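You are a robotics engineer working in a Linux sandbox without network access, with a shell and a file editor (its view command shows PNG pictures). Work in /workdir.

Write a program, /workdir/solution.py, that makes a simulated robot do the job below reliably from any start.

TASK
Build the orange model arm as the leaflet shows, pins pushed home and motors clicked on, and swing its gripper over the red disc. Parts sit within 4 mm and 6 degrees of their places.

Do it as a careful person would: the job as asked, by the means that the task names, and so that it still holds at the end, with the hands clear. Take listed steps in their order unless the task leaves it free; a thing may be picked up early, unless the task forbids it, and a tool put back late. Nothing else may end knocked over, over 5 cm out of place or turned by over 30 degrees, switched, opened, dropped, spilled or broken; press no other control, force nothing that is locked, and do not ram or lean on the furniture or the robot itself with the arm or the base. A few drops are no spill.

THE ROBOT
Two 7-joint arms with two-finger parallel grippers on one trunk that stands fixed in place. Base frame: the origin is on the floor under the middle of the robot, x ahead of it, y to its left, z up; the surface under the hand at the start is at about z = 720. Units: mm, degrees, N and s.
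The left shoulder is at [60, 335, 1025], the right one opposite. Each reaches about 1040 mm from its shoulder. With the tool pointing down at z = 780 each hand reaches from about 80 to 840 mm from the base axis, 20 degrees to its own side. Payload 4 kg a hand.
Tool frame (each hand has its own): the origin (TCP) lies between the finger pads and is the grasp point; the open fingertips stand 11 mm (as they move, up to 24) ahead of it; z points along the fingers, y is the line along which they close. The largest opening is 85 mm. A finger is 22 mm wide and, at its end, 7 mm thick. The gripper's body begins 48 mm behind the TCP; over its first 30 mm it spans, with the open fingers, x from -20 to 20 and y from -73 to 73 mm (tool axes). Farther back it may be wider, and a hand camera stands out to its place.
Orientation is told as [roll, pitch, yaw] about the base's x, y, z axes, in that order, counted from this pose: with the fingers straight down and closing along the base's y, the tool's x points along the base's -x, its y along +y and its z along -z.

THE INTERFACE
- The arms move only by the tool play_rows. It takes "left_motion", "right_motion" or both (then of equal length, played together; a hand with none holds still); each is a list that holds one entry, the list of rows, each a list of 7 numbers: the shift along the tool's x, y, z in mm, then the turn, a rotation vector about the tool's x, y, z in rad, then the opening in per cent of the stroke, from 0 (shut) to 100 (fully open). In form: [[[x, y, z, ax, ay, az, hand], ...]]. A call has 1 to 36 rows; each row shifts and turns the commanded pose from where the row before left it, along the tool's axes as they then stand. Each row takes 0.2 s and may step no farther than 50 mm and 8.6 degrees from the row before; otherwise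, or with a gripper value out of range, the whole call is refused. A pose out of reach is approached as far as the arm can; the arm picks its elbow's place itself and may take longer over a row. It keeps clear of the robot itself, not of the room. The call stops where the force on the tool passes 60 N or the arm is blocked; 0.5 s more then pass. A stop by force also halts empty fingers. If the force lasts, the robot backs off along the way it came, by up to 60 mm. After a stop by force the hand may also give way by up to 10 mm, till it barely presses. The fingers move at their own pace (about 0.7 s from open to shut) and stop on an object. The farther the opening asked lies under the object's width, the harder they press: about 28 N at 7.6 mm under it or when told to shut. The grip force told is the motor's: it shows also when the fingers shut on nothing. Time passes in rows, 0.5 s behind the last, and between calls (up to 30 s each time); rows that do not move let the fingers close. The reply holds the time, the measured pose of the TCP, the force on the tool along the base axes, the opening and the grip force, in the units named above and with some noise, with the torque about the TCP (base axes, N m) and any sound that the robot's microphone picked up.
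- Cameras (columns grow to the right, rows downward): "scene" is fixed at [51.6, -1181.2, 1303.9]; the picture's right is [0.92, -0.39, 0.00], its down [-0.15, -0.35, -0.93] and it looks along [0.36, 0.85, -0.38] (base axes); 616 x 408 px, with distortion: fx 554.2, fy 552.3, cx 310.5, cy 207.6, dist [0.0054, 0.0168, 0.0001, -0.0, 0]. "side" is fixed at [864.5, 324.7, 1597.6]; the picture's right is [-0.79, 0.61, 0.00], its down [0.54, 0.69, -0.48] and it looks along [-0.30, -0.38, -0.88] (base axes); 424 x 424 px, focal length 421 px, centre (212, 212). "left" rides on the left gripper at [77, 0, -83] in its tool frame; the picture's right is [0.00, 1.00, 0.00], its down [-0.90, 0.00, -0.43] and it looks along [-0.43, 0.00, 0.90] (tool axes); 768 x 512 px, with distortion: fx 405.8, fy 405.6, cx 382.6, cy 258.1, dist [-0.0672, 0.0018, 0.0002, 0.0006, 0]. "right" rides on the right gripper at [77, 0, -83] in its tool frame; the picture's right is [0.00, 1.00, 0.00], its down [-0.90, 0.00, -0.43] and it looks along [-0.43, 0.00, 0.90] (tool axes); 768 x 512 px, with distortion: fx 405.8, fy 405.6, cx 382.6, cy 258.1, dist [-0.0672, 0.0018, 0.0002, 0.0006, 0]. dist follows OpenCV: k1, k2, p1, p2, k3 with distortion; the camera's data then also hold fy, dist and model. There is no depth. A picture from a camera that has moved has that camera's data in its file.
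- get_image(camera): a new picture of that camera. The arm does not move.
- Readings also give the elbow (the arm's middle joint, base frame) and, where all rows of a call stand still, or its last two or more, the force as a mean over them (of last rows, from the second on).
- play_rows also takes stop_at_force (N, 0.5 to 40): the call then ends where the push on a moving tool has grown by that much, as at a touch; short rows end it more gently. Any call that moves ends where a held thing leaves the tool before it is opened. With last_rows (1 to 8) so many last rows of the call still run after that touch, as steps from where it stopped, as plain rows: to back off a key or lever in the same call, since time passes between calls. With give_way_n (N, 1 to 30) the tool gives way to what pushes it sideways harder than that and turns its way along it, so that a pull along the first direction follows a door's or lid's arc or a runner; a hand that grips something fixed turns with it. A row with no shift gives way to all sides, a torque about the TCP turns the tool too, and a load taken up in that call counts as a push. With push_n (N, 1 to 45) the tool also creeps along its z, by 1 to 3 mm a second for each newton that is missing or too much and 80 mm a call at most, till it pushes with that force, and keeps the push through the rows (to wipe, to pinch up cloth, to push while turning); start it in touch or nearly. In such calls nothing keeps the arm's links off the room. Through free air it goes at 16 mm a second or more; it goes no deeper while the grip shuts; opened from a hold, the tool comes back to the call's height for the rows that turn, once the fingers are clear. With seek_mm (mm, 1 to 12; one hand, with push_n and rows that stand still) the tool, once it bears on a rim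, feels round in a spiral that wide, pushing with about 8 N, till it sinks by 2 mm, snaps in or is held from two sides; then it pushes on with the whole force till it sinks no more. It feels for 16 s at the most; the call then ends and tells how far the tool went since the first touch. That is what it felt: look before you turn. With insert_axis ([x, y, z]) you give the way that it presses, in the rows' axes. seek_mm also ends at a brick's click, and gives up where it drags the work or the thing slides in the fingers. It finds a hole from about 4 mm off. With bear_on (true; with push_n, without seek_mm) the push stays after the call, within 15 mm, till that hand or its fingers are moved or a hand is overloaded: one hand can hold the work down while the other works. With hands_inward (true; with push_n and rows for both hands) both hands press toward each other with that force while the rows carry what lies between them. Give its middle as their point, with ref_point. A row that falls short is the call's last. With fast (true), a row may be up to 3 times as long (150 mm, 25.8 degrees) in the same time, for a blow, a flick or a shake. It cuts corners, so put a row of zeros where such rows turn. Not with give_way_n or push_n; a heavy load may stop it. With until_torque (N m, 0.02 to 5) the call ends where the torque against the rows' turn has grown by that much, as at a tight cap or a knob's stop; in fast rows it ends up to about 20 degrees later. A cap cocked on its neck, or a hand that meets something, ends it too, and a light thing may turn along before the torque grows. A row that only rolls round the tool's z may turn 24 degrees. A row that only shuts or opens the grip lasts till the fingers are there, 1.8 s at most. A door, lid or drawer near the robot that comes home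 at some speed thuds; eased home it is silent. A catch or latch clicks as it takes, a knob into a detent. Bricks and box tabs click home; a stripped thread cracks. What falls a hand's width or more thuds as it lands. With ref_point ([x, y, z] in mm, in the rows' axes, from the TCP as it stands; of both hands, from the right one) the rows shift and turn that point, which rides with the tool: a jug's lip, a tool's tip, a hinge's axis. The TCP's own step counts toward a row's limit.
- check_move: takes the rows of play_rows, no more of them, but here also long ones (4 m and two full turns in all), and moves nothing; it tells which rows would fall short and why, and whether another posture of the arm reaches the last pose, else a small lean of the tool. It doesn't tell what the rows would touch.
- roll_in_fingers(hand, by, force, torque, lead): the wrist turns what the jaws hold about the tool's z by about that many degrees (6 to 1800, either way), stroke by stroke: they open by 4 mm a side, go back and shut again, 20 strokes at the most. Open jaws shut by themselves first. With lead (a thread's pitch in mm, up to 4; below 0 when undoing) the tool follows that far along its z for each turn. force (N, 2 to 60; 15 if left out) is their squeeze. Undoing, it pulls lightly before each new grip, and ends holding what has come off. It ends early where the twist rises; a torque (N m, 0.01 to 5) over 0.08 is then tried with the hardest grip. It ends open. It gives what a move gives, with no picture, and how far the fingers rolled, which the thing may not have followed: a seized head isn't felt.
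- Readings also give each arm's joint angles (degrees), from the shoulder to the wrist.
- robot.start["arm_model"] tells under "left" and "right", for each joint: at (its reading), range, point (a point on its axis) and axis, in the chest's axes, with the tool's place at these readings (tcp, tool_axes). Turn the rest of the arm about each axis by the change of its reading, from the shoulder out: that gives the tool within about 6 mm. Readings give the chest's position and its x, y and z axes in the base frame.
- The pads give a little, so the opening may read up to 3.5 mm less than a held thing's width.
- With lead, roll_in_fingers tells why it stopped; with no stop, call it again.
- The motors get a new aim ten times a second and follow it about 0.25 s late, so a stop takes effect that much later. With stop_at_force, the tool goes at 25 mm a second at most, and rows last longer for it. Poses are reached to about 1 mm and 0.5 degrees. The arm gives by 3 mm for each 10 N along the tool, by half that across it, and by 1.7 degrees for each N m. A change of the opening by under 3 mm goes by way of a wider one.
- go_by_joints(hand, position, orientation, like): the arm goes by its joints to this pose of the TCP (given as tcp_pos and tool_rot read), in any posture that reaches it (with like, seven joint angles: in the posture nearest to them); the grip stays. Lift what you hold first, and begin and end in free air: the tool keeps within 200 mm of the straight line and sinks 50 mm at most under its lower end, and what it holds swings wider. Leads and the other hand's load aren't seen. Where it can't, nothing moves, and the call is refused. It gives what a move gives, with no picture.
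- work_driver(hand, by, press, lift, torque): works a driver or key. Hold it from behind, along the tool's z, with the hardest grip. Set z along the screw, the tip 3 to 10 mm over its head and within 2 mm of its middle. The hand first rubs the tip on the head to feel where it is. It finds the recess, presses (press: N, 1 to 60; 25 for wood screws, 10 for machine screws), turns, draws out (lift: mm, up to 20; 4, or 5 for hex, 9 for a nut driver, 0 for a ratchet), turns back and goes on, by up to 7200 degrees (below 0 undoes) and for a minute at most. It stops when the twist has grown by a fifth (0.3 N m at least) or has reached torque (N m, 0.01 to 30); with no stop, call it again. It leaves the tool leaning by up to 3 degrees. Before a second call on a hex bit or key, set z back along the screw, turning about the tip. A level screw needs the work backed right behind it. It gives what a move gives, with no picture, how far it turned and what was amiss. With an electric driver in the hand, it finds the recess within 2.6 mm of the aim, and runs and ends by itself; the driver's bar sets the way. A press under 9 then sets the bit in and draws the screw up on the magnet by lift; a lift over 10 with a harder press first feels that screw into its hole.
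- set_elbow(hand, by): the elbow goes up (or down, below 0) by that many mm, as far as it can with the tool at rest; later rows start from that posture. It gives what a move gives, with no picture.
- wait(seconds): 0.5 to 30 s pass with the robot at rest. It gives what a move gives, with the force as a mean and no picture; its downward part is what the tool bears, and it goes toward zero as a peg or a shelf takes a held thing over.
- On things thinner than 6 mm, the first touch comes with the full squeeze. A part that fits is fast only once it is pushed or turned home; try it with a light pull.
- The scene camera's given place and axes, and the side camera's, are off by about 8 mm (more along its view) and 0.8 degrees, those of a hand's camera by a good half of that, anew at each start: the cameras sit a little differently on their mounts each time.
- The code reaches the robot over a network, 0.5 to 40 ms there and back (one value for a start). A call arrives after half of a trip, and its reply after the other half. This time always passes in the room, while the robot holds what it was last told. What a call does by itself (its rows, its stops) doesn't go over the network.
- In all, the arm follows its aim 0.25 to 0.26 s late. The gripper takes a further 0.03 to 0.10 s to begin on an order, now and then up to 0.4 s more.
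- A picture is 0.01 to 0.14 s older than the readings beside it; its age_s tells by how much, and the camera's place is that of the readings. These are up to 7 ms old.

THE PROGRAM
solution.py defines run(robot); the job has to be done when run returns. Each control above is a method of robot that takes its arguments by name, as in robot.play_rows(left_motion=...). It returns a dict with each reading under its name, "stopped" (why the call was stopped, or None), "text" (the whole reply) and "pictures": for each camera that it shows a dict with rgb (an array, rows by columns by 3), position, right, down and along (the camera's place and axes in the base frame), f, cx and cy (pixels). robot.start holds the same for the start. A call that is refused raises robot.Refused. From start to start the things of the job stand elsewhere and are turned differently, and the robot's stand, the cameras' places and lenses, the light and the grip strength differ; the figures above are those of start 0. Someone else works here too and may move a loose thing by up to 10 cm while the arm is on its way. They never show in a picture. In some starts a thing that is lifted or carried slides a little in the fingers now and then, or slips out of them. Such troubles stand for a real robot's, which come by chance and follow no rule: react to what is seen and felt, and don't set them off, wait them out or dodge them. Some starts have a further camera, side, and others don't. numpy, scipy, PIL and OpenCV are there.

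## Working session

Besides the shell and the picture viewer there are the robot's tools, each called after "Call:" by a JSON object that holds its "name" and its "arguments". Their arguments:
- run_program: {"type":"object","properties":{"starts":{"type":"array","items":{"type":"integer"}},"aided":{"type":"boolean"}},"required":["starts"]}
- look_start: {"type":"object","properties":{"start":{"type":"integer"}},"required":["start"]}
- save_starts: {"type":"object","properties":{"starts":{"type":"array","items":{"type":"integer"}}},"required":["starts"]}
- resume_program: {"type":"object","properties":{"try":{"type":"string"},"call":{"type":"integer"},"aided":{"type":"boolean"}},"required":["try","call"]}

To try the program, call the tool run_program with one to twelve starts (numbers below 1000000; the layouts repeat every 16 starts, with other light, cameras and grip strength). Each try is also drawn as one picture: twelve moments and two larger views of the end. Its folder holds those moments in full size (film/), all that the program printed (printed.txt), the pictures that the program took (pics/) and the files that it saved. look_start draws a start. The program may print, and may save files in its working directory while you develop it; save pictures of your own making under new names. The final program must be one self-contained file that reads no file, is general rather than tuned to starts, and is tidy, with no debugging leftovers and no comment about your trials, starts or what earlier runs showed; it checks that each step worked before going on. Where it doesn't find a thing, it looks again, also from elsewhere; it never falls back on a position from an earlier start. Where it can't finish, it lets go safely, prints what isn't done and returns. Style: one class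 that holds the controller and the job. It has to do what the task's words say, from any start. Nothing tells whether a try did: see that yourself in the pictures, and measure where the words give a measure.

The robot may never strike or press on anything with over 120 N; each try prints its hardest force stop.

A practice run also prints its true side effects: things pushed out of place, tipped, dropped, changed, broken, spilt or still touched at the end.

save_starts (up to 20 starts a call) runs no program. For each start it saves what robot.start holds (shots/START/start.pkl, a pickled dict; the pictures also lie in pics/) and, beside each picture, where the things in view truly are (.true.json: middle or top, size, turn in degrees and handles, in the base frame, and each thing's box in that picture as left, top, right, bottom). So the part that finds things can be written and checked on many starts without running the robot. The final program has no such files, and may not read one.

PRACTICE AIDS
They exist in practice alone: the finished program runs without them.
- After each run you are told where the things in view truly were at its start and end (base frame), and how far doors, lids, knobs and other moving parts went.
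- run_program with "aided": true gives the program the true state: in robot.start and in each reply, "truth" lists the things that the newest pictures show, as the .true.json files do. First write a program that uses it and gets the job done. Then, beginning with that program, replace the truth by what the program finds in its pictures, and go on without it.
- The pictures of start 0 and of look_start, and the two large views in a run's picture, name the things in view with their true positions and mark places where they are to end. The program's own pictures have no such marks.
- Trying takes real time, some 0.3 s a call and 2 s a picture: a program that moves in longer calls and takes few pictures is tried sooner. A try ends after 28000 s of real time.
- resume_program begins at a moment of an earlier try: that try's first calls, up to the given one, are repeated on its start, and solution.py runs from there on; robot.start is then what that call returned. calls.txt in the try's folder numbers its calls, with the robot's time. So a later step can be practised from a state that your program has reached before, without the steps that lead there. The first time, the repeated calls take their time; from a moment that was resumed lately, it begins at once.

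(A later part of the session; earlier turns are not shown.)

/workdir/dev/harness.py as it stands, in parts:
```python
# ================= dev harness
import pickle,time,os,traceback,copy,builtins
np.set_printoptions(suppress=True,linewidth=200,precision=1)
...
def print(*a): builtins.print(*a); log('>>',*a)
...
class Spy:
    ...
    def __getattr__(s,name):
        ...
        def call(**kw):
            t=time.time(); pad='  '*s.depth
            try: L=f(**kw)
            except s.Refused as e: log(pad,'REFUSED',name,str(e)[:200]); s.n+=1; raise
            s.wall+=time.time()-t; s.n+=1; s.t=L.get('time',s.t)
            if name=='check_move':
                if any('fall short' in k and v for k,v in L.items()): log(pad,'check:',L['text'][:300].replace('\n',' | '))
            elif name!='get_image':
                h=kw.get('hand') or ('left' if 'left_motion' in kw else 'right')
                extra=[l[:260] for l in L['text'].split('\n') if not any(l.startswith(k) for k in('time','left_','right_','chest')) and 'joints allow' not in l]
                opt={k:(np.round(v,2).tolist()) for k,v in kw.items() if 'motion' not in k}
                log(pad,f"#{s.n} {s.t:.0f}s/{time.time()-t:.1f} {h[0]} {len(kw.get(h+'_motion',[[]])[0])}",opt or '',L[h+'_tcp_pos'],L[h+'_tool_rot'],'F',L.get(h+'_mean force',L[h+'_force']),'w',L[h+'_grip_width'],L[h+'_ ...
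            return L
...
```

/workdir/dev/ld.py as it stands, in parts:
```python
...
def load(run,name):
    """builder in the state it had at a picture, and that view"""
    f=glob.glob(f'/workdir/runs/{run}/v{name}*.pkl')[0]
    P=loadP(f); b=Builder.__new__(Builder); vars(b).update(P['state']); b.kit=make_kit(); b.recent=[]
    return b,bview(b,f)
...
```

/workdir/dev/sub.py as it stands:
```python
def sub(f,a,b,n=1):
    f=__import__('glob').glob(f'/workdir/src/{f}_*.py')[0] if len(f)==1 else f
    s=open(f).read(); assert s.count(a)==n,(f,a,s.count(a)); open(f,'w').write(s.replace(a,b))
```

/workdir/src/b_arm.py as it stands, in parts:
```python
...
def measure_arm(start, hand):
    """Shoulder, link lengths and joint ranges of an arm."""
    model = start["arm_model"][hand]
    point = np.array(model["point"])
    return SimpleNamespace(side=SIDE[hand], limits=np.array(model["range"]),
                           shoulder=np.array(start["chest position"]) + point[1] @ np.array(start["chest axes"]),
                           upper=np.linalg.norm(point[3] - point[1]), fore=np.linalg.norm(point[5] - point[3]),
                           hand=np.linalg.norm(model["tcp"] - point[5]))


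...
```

Call:
{"name": "run_program", "arguments": {"starts": [1,5,9,10,11,12,13,14,15,0]}}

```text
start 1: the program ran to its end; ended at 493 s after 314 calls; force stops 0; side effects: am fore is still touched; picture: runs/015_start1/film.png
truly, at the start (base frame, mm): disc post middle [700.0, -406.0, 754.0], turned 8.0 degrees; disc cradle middle [620.0, -450.0, 730.0], turned 62.0 degrees; model disc middle [740.0, -310.0, 729.0], turned -52.0 degrees; arm pedestal middle [488.0, -2.0, 743.0], turned 36.0 degrees; arm turret middle [799.0, -30.0, 748.0], turned 16.0 degrees; lower arm middle [862.0, 136.0, 734.0], turned 21.0 degrees; joint pin middle [766.0, 165.0, 740.0], turned -90.0 degrees; forearm middle [828.0, -333.0, 742.0], turned -93.0 degrees; joint pin middle [765.0, 95.0, 739.0], turned -90.0 degrees; model gripper middle [742.0, 221.0, 760.0], turned -154.0 degrees; cable conduit middle [527.0, -182.0, 743.0], turned -161.0 degrees; model motor middle [529.0, 129.0, 735.0], turned -153.0 degrees; model motor middle [606.0, 109.0, 735.0], turned -100.0 degrees
truly, at the end (base frame, mm): disc post middle [676.0, -185.0, 764.0], turned 79.0 degrees; disc cradle middle [676.0, -186.0, 800.0], turned -66.0 degrees; model disc middle [677.0, -186.0, 813.0], turned 70.0 degrees; arm pedestal middle [676.0, -40.0, 753.0], turned 67.0 degrees; arm turret middle [679.0, -33.0, 782.0], turned -114.0 degrees; lower arm middle [677.0, -38.0, 847.0], turned -114.0 degrees; joint pin middle [666.0, -41.0, 797.0], turned -95.0 degrees; forearm middle [656.0, -86.0, 965.0], turned -114.0 degrees; joint pin middle [765.0, 95.0, 739.0], turned -90.0 degrees; model gripper middle [742.0, 221.0, 760.0], turned -154.0 degrees; cable conduit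 middle [527.0, -182.0, 743.0], turned -161.0 degrees; model motor middle [689.0, -11.0, 793.0], turned -174.0 degrees; model motor middle [606.0, 109.0, 735.0], turned -100.0 degrees; model arm leaflet middle [990.0, -166.0, 853.0], turned -85.0 degrees
EXC UFuncTypeError(<ufunc 'multiply'>, (dtype('<U4'), dtype('float64'), None))
built 8 real 863 robot 713

start 5: the program ran to its end; ended at 395 s after 233 calls; force stops 0; side effects: am lower is still touched; picture: runs/015_start5/film.png
truly, at the start (base frame, mm): disc post middle [513.0, -90.0, 754.0], turned 50.0 degrees; disc cradle middle [756.0, -154.0, 730.0], turned 8.0 degrees; model disc middle [488.0, -312.0, 729.0], turned 111.0 degrees; arm pedestal middle [516.0, 114.0, 743.0], turned 54.0 degrees; arm turret middle [495.0, -8.0, 748.0], turned 11.0 degrees; lower arm middle [774.0, -9.0, 734.0], turned -142.0 degrees; joint pin middle [716.0, 215.0, 740.0], turned -90.0 degrees; forearm middle [679.0, -335.0, 742.0], turned 76.0 degrees; joint pin middle [715.0, 145.0, 739.0], turned -90.0 degrees; model gripper middle [492.0, 189.0, 760.0], turned -21.0 degrees; cable conduit middle [597.0, -281.0, 743.0], turned 79.0 degrees; model motor middle [510.0, 298.0, 735.0], turned 20.0 degrees; model motor middle [490.0, -244.0, 735.0], turned 163.0 degrees
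truly, at the end (base frame, mm): disc post middle [626.0, -135.0, 764.0], turned 51.0 degrees; disc cradle middle [626.0, -136.0, 800.0], turned 95.0 degrees; model disc middle [627.0, -135.0, 813.0], turned -124.0 degrees; arm pedestal middle [626.0, 10.0, 753.0], turned 86.0 degrees; arm turret middle [630.0, 18.0, 782.0], turned -116.0 degrees; lower arm middle [629.0, 14.0, 904.0], turned 64.0 degrees; joint pin middle [716.0, 215.0, 740.0], turned -90.0 degrees; forearm middle [679.0, -335.0, 742.0], turned 76.0 degrees; joint pin middle [715.0, 145.0, 739.0], turned -90.0 degrees; model gripper middle [492.0, 189.0, 760.0], turned -21.0 degrees; cable conduit middle [597.0, -281.0, 743.0], turned 79.0 degrees; model motor middle [640.0, 39.0, 793.0], turned 81.0 degrees; model motor middle [490.0, -244.0, 735.0], turned 163.0 degrees; model arm leaflet middle [962.0, -24.0, 853.0], turned -92.0 degrees
EXC UFuncTypeError(<ufunc 'multiply'>, (dtype('<U4'), dtype('float64'), None))
built 6 real 671 robot 542

start 9: the program ran to its end; ended at 56 s after 25 calls; force stops 0; side effects: none; picture: runs/015_start9/film.png
truly, at the start (base frame, mm): disc post middle [668.0, -337.0, 754.0], turned -128.0 degrees; disc cradle middle [766.0, -380.0, 730.0], turned 58.0 degrees; model disc middle [494.0, -297.0, 729.0], turned -124.0 degrees; arm pedestal middle [455.0, 204.0, 743.0], turned 32.0 degrees; arm turret middle [395.0, 306.0, 748.0], turned 8.0 degrees; lower arm middle [692.0, 41.0, 735.0], turned 76.0 degrees; joint pin middle [666.0, 215.0, 740.0], turned -90.0 degrees; forearm middle [683.0, -132.0, 742.0], turned -109.0 degrees; joint pin middle [665.0, 145.0, 739.0], turned -90.0 degrees; model gripper middle [688.0, 279.0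, 760.0], turned 76.0 degrees; cable conduit middle [422.0, -213.0, 743.0], turned 175.0 degrees; model motor middle [474.0, -50.0, 735.0], turned -150.0 degrees; model motor middle [465.0, 84.0, 735.0], turned -121.0 degrees; planet gear middle [556.0, 660.0, 736.0], turned -90.0 degrees; model arm leaflet middle [902.0, -98.0, 853.0], turned -96.0 degrees; planet gear middle [646.0, 660.0, 736.0], turned -68.0 degrees
truly, at the end (base frame, mm): disc post middle [668.0, -337.0, 754.0], turned -128.0 degrees; disc cradle middle [766.0, -380.0, 730.0], turned 58.0 degrees; model disc middle [494.0, -297.0, 729.0], turned -124.0 degrees; arm pedestal middle [455.0, 204.0, 743.0], turned 32.0 degrees; arm turret middle [395.0, 306.0, 748.0], turned 8.0 degrees; lower arm middle [692.0, 41.0, 735.0], turned 76.0 degrees; joint pin middle [666.0, 215.0, 740.0], turned -90.0 degrees; forearm middle [683.0, -132.0, 742.0], turned -109.0 degrees; joint pin middle [665.0, 145.0, 739.0], turned -90.0 degrees; model gripper middle [688.0, 279.0, 760.0], turned 76.0 degrees; cable conduit middle [422.0, -213.0, 743.0], turned 175.0 degrees; model motor middle [474.0, -50.0, 735.0], turned -150.0 degrees; model motor middle [465.0, 84.0, 735.0], turned -121.0 degrees; green lead middle [443.0, -555.0, 723.0]; green plug middle [550.0, -518.0, 728.0], turned -90.0 degrees; green plug middle [550.0, -592.0, 728.0], turned -90.0 degrees
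EXC UFuncTypeError(<ufunc 'multiply'>, (dtype('<U4'), dtype('float64'), None))
built 0 real 93 robot 69

start 10: the program ran to its end; ended at 402 s after 244 calls; force stops 0; side effects: am lower is still touched; picture: runs/015_start10/film.png
truly, at the start (base frame, mm): disc post middle [692.0, -42.0, 754.0], turned -68.0 degrees; disc cradle middle [504.0, -540.0, 730.0], turned -30.0 degrees; model disc middle [502.0, -433.0, 729.0], turned 33.0 degrees; arm pedestal middle [433.0, 106.0, 743.0], turned 86.0 degrees; arm turret middle [714.0, 188.0, 748.0], turned -167.0 degrees; lower arm middle [398.0, -29.0, 734.0], turned -36.0 degrees; joint pin middle [666.0, 115.0, 740.0], turned -90.0 degrees; forearm middle [681.0, -325.0, 742.0], turned 70.0 degrees; joint pin middle [665.0, 45.0, 739.0], turned -90.0 degrees; model gripper middle [737.0, -111.0, 760.0], turned -165.0 degrees; cable conduit middle [411.0, -206.0, 743.0], turned 128.0 degrees; model motor middle [494.0, -194.0, 735.0], turned 84.0 degrees; model motor middle [397.0, -442.0, 735.0], turned 137.0 degrees
truly, at the end (base frame, mm): disc post middle [576.0, -234.0, 764.0], turned 63.0 degrees; disc cradle middle [576.0, -234.0, 800.0], turned 166.0 degrees; model disc middle [575.0, -234.0, 813.0], turned -100.0 degrees; arm pedestal middle [576.0, -90.0, 753.0], turned 148.0 degrees; arm turret middle [579.0, -83.0, 782.0], turned -116.0 degrees; lower arm middle [577.0, -87.0, 901.0], turned -115.0 degrees; joint pin middle [666.0, 115.0, 740.0], turned -90.0 degrees; forearm middle [681.0, -325.0, 742.0], turned 70.0 degrees; joint pin middle [665.0, 45.0, 739.0], turned -90.0 degrees; model gripper middle [737.0, -111.0, 760.0], turned -165.0 degrees;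 cable conduit middle [411.0, -206.0, 743.0], turned 128.0 degrees; model motor middle [590.0, -62.0, 793.0], turned 150.0 degrees; model motor middle [397.0, -442.0, 735.0], turned 137.0 degrees; model arm leaflet middle [893.0, -127.0, 853.0], turned -85.0 degrees; planet gear middle [556.0, 560.0, 736.0], turned -90.0 degrees
EXC UFuncTypeError(<ufunc 'multiply'>, (dtype('<U4'), dtype('float64'), None))
built 6 real 713 robot 595

start 11: the program ran to its end; ended at 259 s after 158 calls; force stops 0; side effects: none; picture: runs/015_start11/film.png
truly, at the start (base frame, mm): disc post middle [487.0, -400.0, 754.0], turned -11.0 degrees; disc cradle middle [549.0, -309.0, 730.0], turned -165.0 degrees; model disc middle [669.0, -291.0, 729.0], turned 116.0 degrees; arm pedestal middle [726.0, 282.0, 743.0], turned 9.0 degrees; arm turret middle [523.0, 299.0, 748.0], turned 32.0 degrees; lower arm middle [526.0, 19.0, 734.0], turned 13.0 degrees; joint pin middle [716.0, 215.0, 740.0], turned -90.0 degrees; forearm middle [785.0, -273.0, 742.0], turned -79.0 degrees; joint pin middle [715.0, 145.0, 739.0], turned -90.0 degrees; model gripper middle [455.0, 54.0, 760.0], turned -47.0 degrees; cable conduit middle [527.0, 166.0, 743.0], turned 57.0 degrees; model motor middle [437.0, 228.0, 735.0], turned -150.0 degrees; model motor middle [512.0, -208.0, 735.0], turned 101.0 degrees; green plug middle [600.0, -518.0, 728.0], turned -90.0 degrees
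truly, at the end (base frame, mm): disc post middle [626.0, -135.0, 764.0], turned -125.0 degrees; disc cradle middle [627.0, -135.0, 800.0], turned -74.0 degrees; model disc middle [669.0, -291.0, 729.0], turned 116.0 degrees; arm pedestal middle [626.0, 10.0, 753.0], turned 157.0 degrees; arm turret middle [630.0, 18.0, 782.0], turned -115.0 degrees; lower arm middle [526.0, 19.0, 734.0], turned 13.0 degrees; joint pin middle [716.0, 215.0, 740.0], turned -90.0 degrees; forearm middle [785.0, -273.0, 742.0], turned -79.0 degrees; joint pin middle [715.0, 145.0, 739.0], turned -90.0 degrees; model gripper middle [455.0, 54.0, 760.0], turned -47.0 degrees; cable conduit middle [527.0, 166.0, 743.0], turned 57.0 degrees; model motor middle [437.0, 228.0, 735.0], turned -150.0 degrees; model motor middle [512.0, -208.0, 735.0], turned 101.0 degrees; planet gear middle [606.0, 660.0, 736.0], turned -90.0 degrees; green lead middle [493.0, -555.0, 723.0]
EXC UFuncTypeError(<ufunc 'multiply'>, (dtype('<U5'), dtype('float64'), None))
built 4 real 473 robot 364

start 12: the program ran to its end; ended at 717 s after 465 calls; force stops 0; side effects: none; picture: runs/015_start12/film.png
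truly, at the start (base frame, mm): disc post middle [761.0, -360.0, 754.0], turned 30.0 degrees; disc cradle middle [555.0, -343.0, 730.0], turned 65.0 degrees; model disc middle [674.0, -424.0, 729.0], turned -32.0 degrees; arm pedestal middle [501.0, -36.0, 743.0], turned -64.0 degrees; arm turret middle [464.0, 247.0, 748.0], turned -163.0 degrees; lower arm middle [800.0, 34.0, 734.0], turned -11.0 degrees; joint pin middle [716.0, 215.0, 740.0], turned -90.0 degrees; forearm middle [750.0, -158.0, 742.0], turned -125.0 degrees; joint pin middle [715.0, 145.0, 739.0], turned -90.0 degrees; model gripper middle [583.0, 310.0, 760.0], turned 156.0 degrees; cable conduit middle [454.0, 95.0, 743.0], turned -130.0 degrees; model motor middle [429.0, -81.0, 735.0], turned -12.0 degrees; model motor middle [508.0, -167.0, 735.0], turned 93.0 degrees
truly, at the end (base frame, mm): disc post middle [626.0, -135.0, 764.0], turned -85.0 degrees; disc cradle middle [626.0, -135.0, 800.0], turned 103.0 degrees; model disc middle [626.0, -135.0, 813.0], turned 74.0 degrees; arm pedestal middle [626.0, 10.0, 753.0], turned -31.0 degrees; arm turret middle [627.0, 18.0, 782.0], turned -94.0 degrees; lower arm middle [627.0, 13.0, 847.0], turned 88.0 degrees; joint pin middle [618.0, 7.0, 796.0], turned -98.0 degrees; forearm middle [627.0, -37.0, 907.0], turned -91.0 degrees; joint pin middle [618.0, 20.0, 898.0], turned -96.0 degrees; model gripper middle [626.0, -135.0, 889.0], turned 89.0 degrees; cable conduit middle [626.0, -59.0, 934.0], turned -91.0 degrees; model motor middle [629.0, 42.0, 793.0], turned -171.0 degrees; model motor middle [627.0, 20.0, 936.0], turned 103.0 degrees; green lead middle [493.0, -555.0, 723.0]; green plug middle [600.0, -518.0, 728.0], turned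 -90.0 degrees; green plug middle [600.0, -592.0, 728.0], turned -90.0 degrees
The arm is built, and its gripper hangs over the disc.
built 13 real 1224 robot 1072

start 13: the program ran to its end; ended at 510 s after 316 calls; force stops 0; side effects: am fore is still touched; picture: runs/015_start13/film.png
truly, at the start (base frame, mm): disc post middle [436.0, 29.0, 754.0], turned -60.0 degrees; disc cradle middle [518.0, -332.0, 730.0], turned 136.0 degrees; model disc middle [418.0, -378.0, 729.0], turned 123.0 degrees; arm pedestal middle [458.0, 261.0, 743.0], turned -126.0 degrees; arm turret middle [848.0, 237.0, 748.0], turned 139.0 degrees; lower arm middle [600.0, 188.0, 738.0], turned 110.0 degrees; joint pin middle [716.0, 215.0, 740.0], turned -90.0 degrees; forearm middle [721.0, -257.0, 742.0], turned -92.0 degrees; joint pin middle [715.0, 145.0, 739.0], turned -90.0 degrees; model gripper middle [476.0, -49.0, 760.0], turned -97.0 degrees; cable conduit middle [607.0, 84.0, 743.0], turned -175.0 degrees; model motor middle [741.0, -82.0, 735.0], turned -142.0 degrees; model motor middle [551.0, -227.0, 735.0], turned -29.0 degrees
truly, at the end (base frame, mm): disc post middle [626.0, -135.0, 764.0], turned 145.0 degrees; disc cradle middle [626.0, -135.0, 800.0], turned 25.0 degrees; model disc middle [627.0, -135.0, 813.0], turned -34.0 degrees; arm pedestal middle [626.0, 10.0, 753.0], turned -112.0 degrees; arm turret middle [629.0, 18.0, 782.0], turned -113.0 degrees; lower arm middle [627.0, 14.0, 847.0], turned 68.0 degrees; joint pin middle [615.0, 10.0, 797.0], turned -113.0 degrees; forearm middle [606.0, -35.0, 958.0], turned -113.0 degrees; joint pin middle [715.0, 145.0, 739.0], turned -90.0 degrees; model gripper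 middle [476.0, -49.0, 760.0], turned -97.0 degrees; cable conduit middle [607.0, 84.0, 743.0], turned -175.0 degrees; model motor middle [638.0, 40.0, 793.0], turned -153.0 degrees; model motor middle [551.0, -227.0, 735.0], turned -29.0 degrees; model arm leaflet middle [936.0, -129.0, 853.0], turned -95.0 degrees
solution.py:2040: UserWarning: Gimbal lock detected. Setting third angle to zero since it is not possible to uniquely determine all angles.
  return '{'+' '.join(f'{k}={brief(v)}' for k,v in vars(x).items() if not callable(v))+'}'
The lower arm slipped out of the fingers.
EXC UFuncTypeError(<ufunc 'multiply'>, (dtype('<U4'), dtype('float64'), None))
built 8 real 903 robot 758

start 14: the program ran to its end; ended at 533 s after 309 calls; force stops 0; side effects: am fore is still touched; picture: runs/015_start14/film.png
truly, at the start (base frame, mm): disc post middle [619.0, -202.0, 754.0], turned 72.0 degrees; disc cradle middle [625.0, -386.0, 730.0], turned -179.0 degrees; model disc middle [549.0, -302.0, 729.0], turned -117.0 degrees; arm pedestal middle [443.0, 84.0, 743.0], turned 163.0 degrees; arm turret middle [470.0, 279.0, 748.0], turned 85.0 degrees; lower arm middle [838.0, 311.0, 734.0], turned -98.0 degrees; joint pin middle [716.0, 265.0, 740.0], turned -90.0 degrees; forearm middle [777.0, -249.0, 742.0], turned 63.0 degrees; joint pin middle [715.0, 195.0, 739.0], turned -90.0 degrees; model gripper middle [742.0, -5.0, 760.0], turned -7.0 degrees; cable conduit middle [486.0, -41.0, 743.0], turned -179.0 degrees; model motor middle [518.0, 185.0, 735.0], turned -22.0 degrees; model motor middle [451.0, -280.0, 735.0], turned 109.0 degrees; green plug middle [600.0, -468.0, 728.0], turned -90.0 degrees; green lead middle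 [493.0, -505.0, 723.0]; green plug middle [600.0, -542.0, 728.0], turned -90.0 degrees
truly, at the end (base frame, mm): disc post middle [626.0, -85.0, 764.0], turned -171.0 degrees; disc cradle middle [626.0, -85.0, 800.0], turned -148.0 degrees; model disc middle [626.0, -86.0, 813.0], turned 74.0 degrees; arm pedestal middle [626.0, 60.0, 753.0], turned 149.0 degrees; arm turret middle [629.0, 68.0, 782.0], turned -113.0 degrees; lower arm middle [626.0, 63.0, 847.0], turned 68.0 degrees; joint pin middle [615.0, 60.0, 797.0], turned -112.0 degrees; forearm middle [607.0, 18.0, 964.0], turned -113.0 degrees; joint pin middle [715.0, 195.0, 739.0], turned -90.0 degrees; model gripper middle [742.0, -5.0, 760.0], turned -7.0 degrees; cable conduit middle [486.0, -41.0, 743.0], turned -179.0 degrees; model motor middle [638.0, 90.0, 793.0], turned -136.0 degrees; model motor middle [451.0, -280.0, 735.0], turned 109.0 degrees; model arm leaflet middle [964.0, -46.0, 853.0], turned -91.0 degrees
EXC UFuncTypeError(<ufunc 'multiply'>, (dtype('<U4'), dtype('float64'), None))
built 8 real 849 robot 743

start 15: the program ran to its end; ended at 767 s after 469 calls; force stops 0; side effects: none; picture: runs/015_start15/film.png
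truly, at the start (base frame, mm): disc post middle [502.0, -312.0, 754.0], turned 161.0 degrees; disc cradle middle [633.0, -427.0, 730.0], turned 105.0 degrees; model disc middle [502.0, -383.0, 729.0], turned -110.0 degrees; arm pedestal middle [811.0, 191.0, 743.0], turned -167.0 degrees; arm turret middle [474.0, 138.0, 748.0], turned -73.0 degrees; lower arm middle [572.0, 11.0, 745.0], turned 127.0 degrees; joint pin middle [666.0, 165.0, 740.0], turned -90.0 degrees; forearm middle [705.0, -263.0, 742.0], turned -74.0 degrees; joint pin middle [665.0, 95.0, 739.0], turned -90.0 degrees; model gripper middle [461.0, -61.0, 760.0], turned -89.0 degrees; cable conduit middle [420.0, -275.0, 743.0], turned 46.0 degrees; model motor middle [688.0, -23.0, 735.0], turned -2.0 degrees; model motor middle [442.0, 246.0, 735.0], turned 56.0 degrees; green plug middle [550.0, -568.0, 728.0], turned -90.0 degrees
truly, at the end (base frame, mm): disc post middle [576.0, -185.0, 764.0], turned -47.0 degrees; disc cradle middle [577.0, -185.0, 800.0], turned 118.0 degrees; model disc middle [577.0, -186.0, 813.0], turned 174.0 degrees; arm pedestal middle [576.0, -40.0, 753.0], turned 86.0 degrees; arm turret middle [577.0, -31.0, 782.0], turned -94.0 degrees; lower arm middle [577.0, -37.0, 847.0], turned -92.0 degrees; joint pin middle [568.0, -44.0, 797.0], turned -94.0 degrees; forearm middle [577.0, -87.0, 907.0], turned -90.0 degrees; joint pin middle [568.0, -30.0, 898.0], turned -96.0 degrees; model gripper middle [577.0, -185.0, 889.0], turned 90.0 degrees; cable conduit middle [577.0, -109.0, 934.0], turned -90.0 degrees; model motor middle [579.0, -8.0, 793.0], turned 76.0 degrees; model motor middle [577.0, -30.0, 936.0], turned -78.0 degrees; green lead middle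 [443.0, -605.0, 723.0]; green plug middle [550.0, -568.0, 728.0], turned -90.0 degrees; planet gear middle [556.0, 610.0, 736.0], turned -90.0 degrees
solution.py:2040: UserWarning: Gimbal lock detected. Setting third angle to zero since it is not possible to uniquely determine all angles.
  return '{'+' '.join(f'{k}={brief(v)}' for k,v in vars(x).items() if not callable(v))+'}'
The arm is built, and its gripper hangs over the disc.
built 13 real 1266 robot 1065

start 0: the program ran to its end; ended at 502 s after 303 calls; force stops 0; side effects: am fore is still touched; picture: runs/015_start0/film.png
truly, at the start (base frame, mm): disc post middle [402.0, -77.0, 754.0], turned -27.0 degrees; disc cradle middle [429.0, -250.0, 730.0], turned 20.0 degrees; model disc middle [586.0, -274.0, 729.0], turned -32.0 degrees; arm pedestal middle [382.0, 0.0, 743.0], turned -17.0 degrees; arm turret middle [437.0, 197.0, 748.0], turned -50.0 degrees; lower arm middle [829.0, 142.0, 734.0], turned 159.0 degrees; joint pin middle [666.0, 215.0, 740.0], turned -90.0 degrees; forearm middle [690.0, -289.0, 742.0], turned -104.0 degrees; joint pin middle [665.0, 145.0, 739.0], turned -90.0 degrees; model gripper middle [711.0, -93.0, 760.0], turned 111.0 degrees; cable conduit middle [476.0, -407.0, 743.0], turned -37.0 degrees; model motor middle [451.0, 17.0, 735.0], turned 142.0 degrees; model motor middle [507.0, -258.0, 735.0], turned -147.0 degrees; green plug middle [550.0, -518.0, 728.0], turned -90.0 degrees; green lead middle [443.0, -555.0, 723.0]; model arm leaflet middle [898.0, -174.0, 853.0], turned -90.0 degrees
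truly, at the end (base frame, mm): disc post middle [576.0, -135.0, 764.0], turned 19.0 degrees; disc cradle middle [576.0, -135.0, 800.0], turned 110.0 degrees; model disc middle [576.0, -136.0, 813.0], turned -116.0 degrees; arm pedestal middle [576.0, 10.0, 753.0], turned -17.0 degrees; arm turret middle [579.0, 18.0, 782.0], turned -116.0 degrees; lower arm middle [577.0, 13.0, 847.0], turned -115.0 degrees; joint pin middle [566.0, 10.0, 797.0], turned -115.0 degrees; forearm middle [553.0, -29.0, 965.0], turned -115.0 degrees; joint pin middle [665.0, 145.0, 739.0], turned -90.0 degrees; model gripper middle [711.0, -93.0, 760.0], turned 111.0 degrees; cable conduit middle [476.0, -407.0, 743.0], turned -37.0 degrees; model motor middle [590.0, 39.0, 793.0], turned 160.0 degrees; model motor middle [507.0, -258.0, 735.0], turned -147.0 degrees; model arm leaflet middle [898.0, -174.0, 853.0], turned -90.0 degrees
EXC UFuncTypeError(<ufunc 'multiply'>, (dtype('<U4'), dtype('float64'), None))
built 8 real 871 robot 730
```

```bash
cd /workdir && grep -A14 "^Traceback" runs/015_start11/log.txt | tail -8; python3 dev/lg.py 015_start9 0 30 -m | cut -c1-220 | tail -22; python3 - <<'E'
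import pickle,glob
for f in sorted(glob.glob('/workdir/runs/015_start11/v*.pkl'))[:40:6]:
    P=pickle.load(open(f,'rb')); print(P['last']['left_joint angles'],P['last']['right_joint angles'])
E
```

```text
  File "solution.py", line 1977, in work
    self.build()
    ~~~~~~~~~~^^
  File "solution.py", line 1943, in build
    self.assemble(step)
    ~~~~~~~~~~~~~^^^^^^
  File "solution.py", line 2053, in g
    try: out=f(b,*a,**k)
  self.unwind(hand)
  ~~~~~~~~~~~^^^^^^
 File "solution.py", line 1138, in unwind
  self.reading = self.robot.go_by_joints(
         ~~~~~~~~~~~~~~~~~~~~~~~^
    hand=hand, position=goal[:3, 3].tolist(), orientation=to_angles(goal).tolist(),
    ^^^^^^^^^^^^^^^^^^^^^^^^^^^^^^^^^^^^^^^^^^^^^^^^^^^^^^^^^^^^^^^^^^^^^^^^^^^^^^^
    like=postures(arm, goal).joints[0, USUAL].tolist())
    ^^^^^^^^^^^^^^^^^^^^^^^^^^^^^^^^^^^^^^^^^^^^^^^^^^^
 File "solution.py", line 2019, in call
  opt={k:(np.round(v,2).tolist()) for k,v in kw.items() if 'motion' not in k}
      ~~~~~~~~^^^^^
  return _wrapfunc(a, 'round', decimals=decimals, out=out)
  return _wrapit(obj, method, *args, **kwds)
  result = getattr(arr, method)(*args, **kwds)
numpy._core._exceptions._UFuncNoLoopError: ufunc 'multiply' did not contain a loop with signature matching types (dtype('<U4'), dtype('float64')) -> None

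>> EXC UFuncTypeError(<ufunc 'multiply'>, (dtype('<U4'), dtype('float64'), None))
>> built 0 real 93 robot 69
[-5.4, 29.2, -38.8, 79.2, 18.2, 77.9, 146.3] [-18.0, 33.2, -56.9, 83.6, 28.0, 78.2, 139.7]
[-38.6, 6.7, -19.0, 106.6, 2.2, 67.0, 129.1] [8.6, 51.1, -23.5, 50.2, 5.2, 75.4, 34.3]
[3.3, 46.8, -16.3, 46.2, 12.0, 70.9, 16.3] [-34.3, 6.4, -14.7, 107.0, 1.9, 66.7, 129.0]
[-62.8, 10.4, -48.2, 105.6, 8.4, 67.7, 122.0] [31.9, 50.2, 27.5, 68.3, -22.9, 66.4, -63.8]
[-39.3, 6.8, -20.2, 106.7, 2.5, 67.1, 128.2] [144.8, -57.5, 115.6, 97.7, 57.5, 63.9, 132.5]
```

```bash
cd /workdir && python3 - <<'E'
exec(open('/workdir/dev/sub.py').read())
sub('/workdir/dev/harness.py',"opt={k:(np.round(v,2).tolist()) for k,v in kw.items() if 'motion' not in k}","opt={k:(np.round(v,2).tolist()) for k,v in kw.items() if 'motion' not in k and k!='hand'}")
sub('/workdir/dev/harness.py',"L[h+'_gripper_force'],*extra)","L[h+'_gripper_force'],*extra,'J',np.round(L[h+'_joint angles']).astype(int))")
sub('/workdir/dev/harness.py',"import pickle,time,os,traceback,copy,builtins","import pickle,time,os,traceback,copy,builtins,warnings; warnings.filterwarnings('ignore',message='Gimbal')")
import pickle,glob
print(pickle.load(open('/workdir/shots/0/start.pkl','rb'))['arm_model']['left']['range'])
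for k in (1,5,9,10,11,13,14,0):
    fs=sorted(glob.glob(f'/workdir/runs/015_start{k}/v*.pkl'))
    print(k)
    for f in fs[-2:]:
        P=pickle.load(open(f,'rb')); print('   ',f[-9:],P['last']['left_joint angles'],P['last']['right_joint angles'])
E
tail -3 runs/015_start11/calls.txt; grep -n "go_by" runs/015_start*/calls.txt | cut -c1-200
```

```text
[[-175.0, 175.0], [-126.0, 126.0], [-175.0, 175.0], [2.0, 145.0], [-175.0, 175.0], [-117.0, 117.0], [-175.0, 175.0]]
1
    v307r.pkl [-69.2, 11.7, -55.8, 106.7, 10.1, 66.9, 119.7] [33.7, 50.0, 37.4, 47.4, -28.3, 88.9, 58.5]
    v311l.pkl [9.2, 27.5, -23.5, 116.0, 24.0, -14.1, 137.8] [33.7, 50.0, 37.4, 47.4, -28.2, 88.9, 58.5]
5
    v223r.pkl [14.8, 5.9, 40.7, 108.8, -4.6, 66.4, 137.6] [38.7, 46.0, 25.7, 61.3, -30.8, 66.5, -127.9]
    v227l.pkl [36.8, 32.0, 11.9, 133.8, 11.4, -35.9, 168.3] [38.7, 46.1, 25.7, 61.3, -30.8, 66.5, -127.9]
9
    v017r.pkl [39.1, 48.2, 114.1, 108.7, -42.9, 94.1, -169.2] [16.3, 42.3, -6.4, 64.7, -9.9, 68.3, 40.8]
    v020r.pkl [39.1, 48.2, 114.1, 108.7, -42.9, 94.1, -169.2] [38.2, 28.6, 27.9, 95.4, -23.4, 46.7, -64.0]
10
    v236r.pkl [-35.5, 6.4, -15.4, 106.9, 1.5, 67.1, 129.8] [24.3, 32.9, 7.4, 83.7, -18.0, 53.8, -124.4]
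    v240l.pkl [74.1, 36.8, 35.6, 129.3, 6.1, -28.6, 150.0] [24.2, 32.9, 7.4, 83.7, -18.0, 53.8, -124.3]
11
    v147r.pkl [-39.3, 6.8, -20.2, 106.7, 2.5, 67.2, 128.2] [175.3, -56.4, 132.0, 69.0, 40.7, 70.9, -132.3]
    v155r.pkl [-39.3, 6.8, -20.2, 106.7, 2.5, 67.2, 128.2] [174.3, -54.7, 129.9, 67.4, 39.7, 74.1, -131.4]
13
    v288r.pkl [-45.6, 7.3, -27.1, 106.6, 3.4, 66.7, 127.4] [24.7, 43.4, -4.3, 56.9, -7.4, 68.0, 42.0]
    v292l.pkl [66.2, 18.3, 35.8, 125.9, 26.7, -12.0, 144.7] [24.7, 43.4, -4.2, 56.9, -7.3, 67.9, 42.0]
14
    v301r.pkl [-46.6, 7.8, -28.6, 106.3, 4.2, 67.1, 126.4] [35.5, 55.4, 10.3, 31.5, -9.2, 92.6, 36.3]
    v305l.pkl [38.8, 13.3, 10.7, 130.4, 12.3, -13.5, 167.2] [35.5, 55.4, 10.3, 31.5, -9.2, 92.6, 36.3]
0
    v295r.pkl [-69.1, 11.9, -56.6, 105.8, 10.7, 67.8, 119.2] [48.4, 51.7, 41.2, 45.7, -30.4, 91.4, 45.0]
    v299l.pkl [96.6, 20.2, 68.3, 133.0, 47.2, -17.0, 120.2] [48.4, 51.8, 41.2, 45.6, -30.4, 91.4, 45.0]
156 245.5 s check_move
157 248.8 s play_rows
158 259.1 s go_by_joints
runs/015_start0/calls.txt:303:303 502.3 s go_by_joints
runs/015_start1/calls.txt:314:314 492.9 s go_by_joints
runs/015_start10/calls.txt:244:244 402.0 s go_by_joints
runs/015_start11/calls.txt:158:158 259.1 s go_by_joints
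runs/015_start13/calls.txt:314:314 510.0 s go_by_joints
runs/015_start14/calls.txt:309:309 532.7 s go_by_joints
runs/015_start5/calls.txt:232:232 395.1 s go_by_joints
runs/015_start9/calls.txt:25:25 55.9 s go_by_joints
```

```bash
cd /workdir && python3 dev/lg.py 015_start12 190 470 | cut -c1-180 | grep -v "plan(\|take(\|=take\|approach" | head -120
```

```text
 pass_over( right {hand=right pick={grip={name=lower arm pose=<[-2.9 17.1 10. ] [150.7 55.1 65.2]> width=31.10 cost=0.00 spares=[20 13 7] square=<[-2.9 17.1 10. ] [150.7 5
   refine lower arm 0.68 0.81 <[478. 74.7 854.6] [119.8 -8.5 13.3]> d [-0.3 -0.5 0.7] [1.6 0.1 0.3]
  refine lower arm 0.78 0.74 <[479.2 75.2 854.6] [118.5 -8.8 14.1]> d [1.1 -0.2 -0.3] [-1.2 0.9 -0.1]
 =pass_over True cpu 0.7
assemble( lower arm ) @213
 insert( lower arm left {<[630.7 21. 882.5] [180. -14.9 -113.7]> opening=47.60 cost=0.39} ) @213
  line_up( lower arm left ) @216
   look_at( [627.2 13.3 814.4] 230 ) @217
   =look_at [v221r] cpu 0.6
    refine lower arm 0.69 1.24 <[628.2 9.3 903.2] [179.7 0.6 66.6]> d [-2.3 -0.1 -0.1] [0.1 -0.8 -0.5]
    refine turret 0.85 1.61 <[626.4 10.8 753.5] [0. 0.2 -113.8]> d [-0.3 0.3 0.3] [0. 0.2 -0.1]
  =line_up True cpu 1.3
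  push_in( lower arm left <[631.7 22.4 882.9] [-179.9 -14. -114.3]> [0. 0. -1.] ) @228
   #229 349s/2.6 l 8 {f6} [632.3,22.2,909.0] [-0.1,14.0,65.6] F [-0.8,-0.7,-0.4] w 27.8 27.0 stopped in row 3 (left hand): the force on the tool changed by as much as was asked; th
  =push_in 0.93 cpu 0.0
  check_seat( lower arm ) @235
    refine turret 0.75 0.48 <[626.2 10.8 753.6] [0.1 0.2 -114.1]> d [0.1 -0.2 0.1] [0.1 -0.1 -0.3]
   refine lower arm 0.77 1.00 <[627.2 13.7 848.6] [-0.1 1. -114.1]> d [-0.4 -0.1 1.4] [-0.2 0.8 -0. ]
assemble( shoulder pin ) @235
  refine shoulder pin 0.83 1.00 <[708. 215. 736.5] [-66.7 -0.8 -89.7]> d [0.1 -0.3 -0.7] [-0. 0.3 -0.1]
 insert( shoulder pin left {<[596.2 30.2 813.3] [149.3 -13.1 -16.5]> opening=42 cost=3.70} ) @246
  line_up( shoulder pin left ) @248
    refine shoulder pin 0.75 0.95 <[551.3 37.3 797.2] [86.6 -59.8 69.1]> d [-0.4 0.3 -0.2] [-0.3 1.4 -0.4]
    refine turret 0.85 0.77 <[626.1 10.6 753.9] [-0. -0.1 -114. ]> d [0.2 -0.1 0.3] [-0.1 -0.3 0.1]
  =line_up True cpu 0.3
  push_in( shoulder pin left <[597.1 30.3 814.2] [149.6 -11.6 -17. ]> [0.9 -0.4 -0. ] ) @252
  =push_in -0.02 cpu 0.0
  check_seat( shoulder pin ) @257
    refine turret 0.78 0.61 <[626.3 10.6 753.8] [0. 0.1 -114. ]> d [-0.1 0.3 -0.1] [0. 0.2 0.1]
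   refine shoulder pin 0.82 0.71 <[604. 17.2 796. ] [-88.7 0.2 -114.5]> d [-1. 0.8 -0.1] [1.3 0.5 0. ]
assemble( shoulder pin ) @257
 squeeze( shoulder pin ) @257
    refine turret 0.85 0.90 <[626.5 10.7 754.2] [-0.1 0.1 -113.9]> d [-0.2 0.1 0.3] [-0.1 -0.1 0.1]
   refine pedestal 0.63 0.39 <[626.4 9.3 728.8] [-0. -1.2 -90.4]> d [-0.4 1.1 0.1] [-0.1 -0.1 -0.1]
   refine turret 0.83 0.70 <[626.7 10.1 754.2] [-0.1 -0.3 -113.7]> d [1.4 -0.4 -0. ] [0. -0.3 0.3]
   refine shoulder pin 0.84 0.61 <[610.6 12.5 797.1] [-90. -0.4 -113.2]> d [0.5 0.1 0.3] [0. -0.5 -0. ]
 =squeeze None cpu 2.0
assemble( forearm ) @273
  refine forearm 0.82 0.84 <[782.6 -111.1 720.2] [-0. 0. -125.]> d [-0.4 -0.1 0. ] [-0. 0. -0.1]
 insert( forearm right {<[629.4 15.6 922.2] [-179.8 -15.5 66.2]> opening=52 cost=0.54} ) @282
  line_up( forearm right ) @284
   look_at( [608.2 -32.6 917.3] 230 ) @285
   =look_at [v289l] cpu 0.4
    refine forearm 0.80 0.91 <[633.3 17. 941.2] [0.5 0.1 -113.9]> d [0.1 0.5 -0.2] [0.8 -0.4 0.2]
    refine lower arm 0.79 0.90 <[628.1 12.8 848.7] [0.9 0.3 -112.1]> d [0.9 0.2 -0.4] [1.1 -0.1 1.7]
  =line_up True cpu 0.8
  push_in( forearm right <[627.9 15.4 921.9] [180. -15.7 67.8]> [0. -0. -1.] ) @296
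  =push_in -0.89 cpu 0.0
  check_seat( forearm ) @301
    refine lower arm 0.00 0.00 <[628.1 12.8 848.7] [0.9 0.3 -112.1]> d [0. 0. 0.] [0. 0. 0.]
   refine forearm 0.81 0.84 <[631.4 19.8 884. ] [1. -1.1 -112.6]> d [-0.9 1. -2.3] [0.1 -1.4 -0.5]
assemble( blue motor ) @301
  refine blue motor 0.83 1.00 <[507.7 -167.1 720.2] [0. -0. -10.5]> d [0. -0.2 -0. ] [-0. -0. -2.2]
 insert( blue motor right {<[631.4 16.9 956.5] [-179.7 13.6 -82.5]> opening=44 cost=0.83} ) @310
  line_up( blue motor right ) @312
    refine blue motor 0.79 0.94 <[628.7 21.9 958.4] [-0.5 -0.6 97.1]> d [0.3 -0.2 0.4] [-0.3 -1.9 0. ]
    refine forearm 0.76 0.89 <[631.9 20.5 883.9] [0.9 -0.8 -112.7]> d [-0.9 0.2 -0.1] [-0.1 0.2 -0.1]
  =line_up True cpu 0.4
  push_in( blue motor right <[631.8 18.2 956.1] [-179.9 11.9 -82.7]> [0. -0. -1.] ) @318
   #319 486s/3.1 r 4 {f6} [633.0,18.9,957.3] [-0.1,-12.0,97.1] F [-1.4,1.7,3.9] w 23.5 27.5 heard: snap
  =push_in 1.16 cpu 0.0
  check_seat( blue motor ) @323
    refine forearm 0.69 0.58 <[632.2 21.5 883.7] [0.5 -1.1 -112.9]> d [-1. -0.2 -0.2] [-0.5 -0.3 -0.2]
   refine blue motor 0.80 1.00 <[632.5 22.4 920.3] [0.3 -1.6 -113.1]> d [-0.2 0.2 0.6] [-0.1 -0.4 -0.2]
assemble( elbow pin ) @323
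  refine elbow pin 0.87 0.99 <[707.8 144.7 736.7] [-64.6 0.6 -90.6]> d [-0.1 -0.2 -0.5] [-0. -0.3 0.1]
 pass_over( left {hand=left pick={grip={name=elbow pin pose=<[20.3 0. 28.4] [180. -75. 180.]> width=8 cost=0.00 spares=[20 13 7] square=<[20.3 0. 28.4] [180. -75. 180.]>} 
   refine elbow pin 0.59 0.38 <[474.3 73. 854.3] [98.5 -61.6 135.3]> d [-0. 0.1 0.9] [0. -0.9 -0.1]
   refine elbow pin 0.10 1.00 <[519.7 97.1 809.4] [29.5 -19.6 -135.8]> d [0.5 -0.4 -0.6] [-0.3 -0.5 0.2]
   refine elbow pin 0.44 0.54 <[466.7 54. 846.7] [131.2 -51. 97.1]> d [0.1 0.7 -0.1] [0.3 -0.2 -0.6]
   refine elbow pin 0.09 0.38 <[479.1 89.2 864.2] [147.6 -29.2 72.1]> d [-0.2 -0. 1.5] [-0. 1.1 0. ]
   refine elbow pin 0.02 0.50 <[488.7 74. 832.9] [124.8 -55.2 104.7]> d [0.1 0. 0.4] [-0. 0. -0.1]
  refine elbow pin 0.92 0.86 <[474.8 72.3 854. ] [98.6 -61.6 135. ]> d [-0.7 0.3 -0.4] [-0.1 -0.1 0. ]
 =pass_over True cpu 1.0
assemble( elbow pin ) @353
 insert( elbow pin right {<[595.9 33. 912.2] [165.6 15. 153.4]> opening=42 cost=2.70} ) @353
  line_up( elbow pin right ) @356
    refine elbow pin 0.77 0.86 <[559.1 50.4 895.4] [89.3 -43.9 67.6]> d [0.1 0.6 -0.2] [-0.2 -0.2 -0.1]
    refine forearm 0.63 0.65 <[632.1 21.5 883.9] [0.2 -1.4 -112.7]> d [0. -0.1 0.1] [-0.2 -0.3 0.2]
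  =line_up True cpu 0.7
  push_in( elbow pin right <[596.2 33. 912. ] [165.8 14.7 154. ]> [0.9 -0.4 0. ] ) @362
   #363 573s/3.7 r 7 {f4} [592.6,34.4,912.2] [14.4,-14.6,-26.3] F [0.9,0.0,0.0] w 21.5 27.8 stopped in row 7 (right hand): the force on the tool changed by as much as was asked; th
  =push_in 1.41 cpu 0.0
  check_seat( elbow pin ) @369
    refine forearm 0.79 0.70 <[632.4 21.1 884.5] [0.4 -1.1 -112.6]> d [0.3 0.5 0.6] [0.2 0.3 0.1]
   refine elbow pin 0.52 0.80 <[610.4 31.1 896.7] [-88.9 -1.2 -112.5]> d [-0.5 0.9 -1.1] [0.7 -0.1 -0.1]
   refine elbow pin 0.62 0.84 <[607.7 31.8 898.5] [-89.8 -1.2 -112.1]> d [-0.2 -0.9 2.1] [-0.2 -0.5 -0.1]
   refine elbow pin 0.20 0.89 <[600.7 34.9 897.8] [-89.5 -1.2 -111.9]> d [-0.3 -0.3 0.5] [0. -0.7 -0. ]
   refine elbow pin 0.24 0.95 <[594.4 37.9 897.1] [-89.2 -1.2 -112.2]> d [-0.6 0.3 -0.6] [0.3 -0.4 -0.1]
   refine elbow pin 0.18 1.00 <[589.5 39.7 897.9] [-90.1 -1.1 -112. ]> d [-0.5 -0.5 0.2] [-0.5 -0.6 0. ]
assemble( elbow pin ) @369
 squeeze( elbow pin ) @369
    refine forearm 0.84 0.86 <[632.3 21. 884.6] [0.5 -1.4 -113. ]> d [0.1 -0. 0.1] [0.1 -0.3 -0.3]
   refine pedestal 0.11 0.14 <[626.3 9.3 728.8] [-0. -1.2 -90.4]> d [0.1 -0.1 -0. ] [0. 0. 0.1]
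   refine turret 0.33 0.16 <[626.2 10.3 754.2] [-0.3 -0.3 -113.5]> d [-0. -0.5 0. ] [-0.2 -0. 0.2]
   refine lower arm 0.02 0.04 <[628.2 12.7 848.7] [1. 0.3 -111.4]> d [-0. 0.2 -0. ] [0.1 0. 0.6]
   refine forearm 0.72 0.45 <[631.3 21.7 884.6] [0.4 -1.3 -113. ]> d [-0.2 -1.2 0.1] [-0.1 0.2 0. ]
   refine elbow pin 0.86 0.60 <[616.5 28.2 897.7] [-89.5 -1.3 -112.9]> d [0.1 0.1 -0.2] [0.1 -0.1 -0. ]
 =squeeze None cpu 1.7
assemble( conduit ) @383
  refine conduit 0.87 1.00 <[453.5 94.9 720.2] [0. 0. 49.8]> d [-0. 0.4 0. ] [-0. -0. 0.1]
 insert( conduit left {<[601.7 -46.7 963.1] [-179.6 -16.3 -113.1]> opening=30.80 cost=0.64} ) @396
  line_up( conduit left ) @398
    refine conduit 0.77 0.86 <[602.8 -51.6 948.3] [-1.2 1.9 67.1]> d [0.2 -0.6 -0. ] [-1. 0.7 -0.1]
    refine forearm 0.71 0.39 <[631.6 22. 884.2] [0.6 -1.7 -113. ]> d [-0.4 0.1 -0.4] [0.2 -0.4 -0. ]
  =line_up True cpu 0.4
  push_in( conduit left <[601.9 -46.6 963.3] [179.6 -16. -112.8]> [-0. -0. -1.] ) @404
   #405 625s/3.0 l 3 {f3} [601.4,-48.0,963.8] [0.3,16.4,67.2] F [0.2,-1.0,0.8] w 10.6 27.7 stopped in row 3 (left hand): the force on the tool changed by as much as was asked; the 
  =push_in 0.48 cpu 0.0
  check_seat( conduit ) @409
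    refine forearm 0.83 0.63 <[631.8 21.3 884.5] [0.5 -1.4 -112.9]> d [0.5 0.5 0.2] [-0.1 0.3 0. ]
   refine conduit 0.75 1.00 <[601.2 -50.3 912.5] [-0. -1.2 -113.1]> d [-0.5 -0.1 0.6] [-0.5 0.2 -0.2]
assemble( gripper ) @409
  refine gripper 0.92 1.00 <[582.7 309.9 720.2] [-0. -0. 155.8]> d [0.3 0.2 -0. ] [-0. 0. -0.2]
 insert( gripper left {<[575.2 -111.3 944.2] [-179.4 -31.4 -113.2]> opening=46 cost=3.45} ) @419
  line_up( gripper left ) @421
   look_at( [571.2 -121.2 919.2] 230 ) @422
   =look_at [v426r] cpu 0.3
    refine gripper 0.87 1.22 <[575.3 -120.3 944.6] [-1.4 1.8 67.5]> d [-0.3 -1.5 -0.9] [-0.9 0.3 0.3]
    refine forearm 0.79 1.01 <[631.8 21.4 884.5] [0.4 -1.3 -112.9]> d [-0. -0. 0.] [-0. 0.1 0. ]
```

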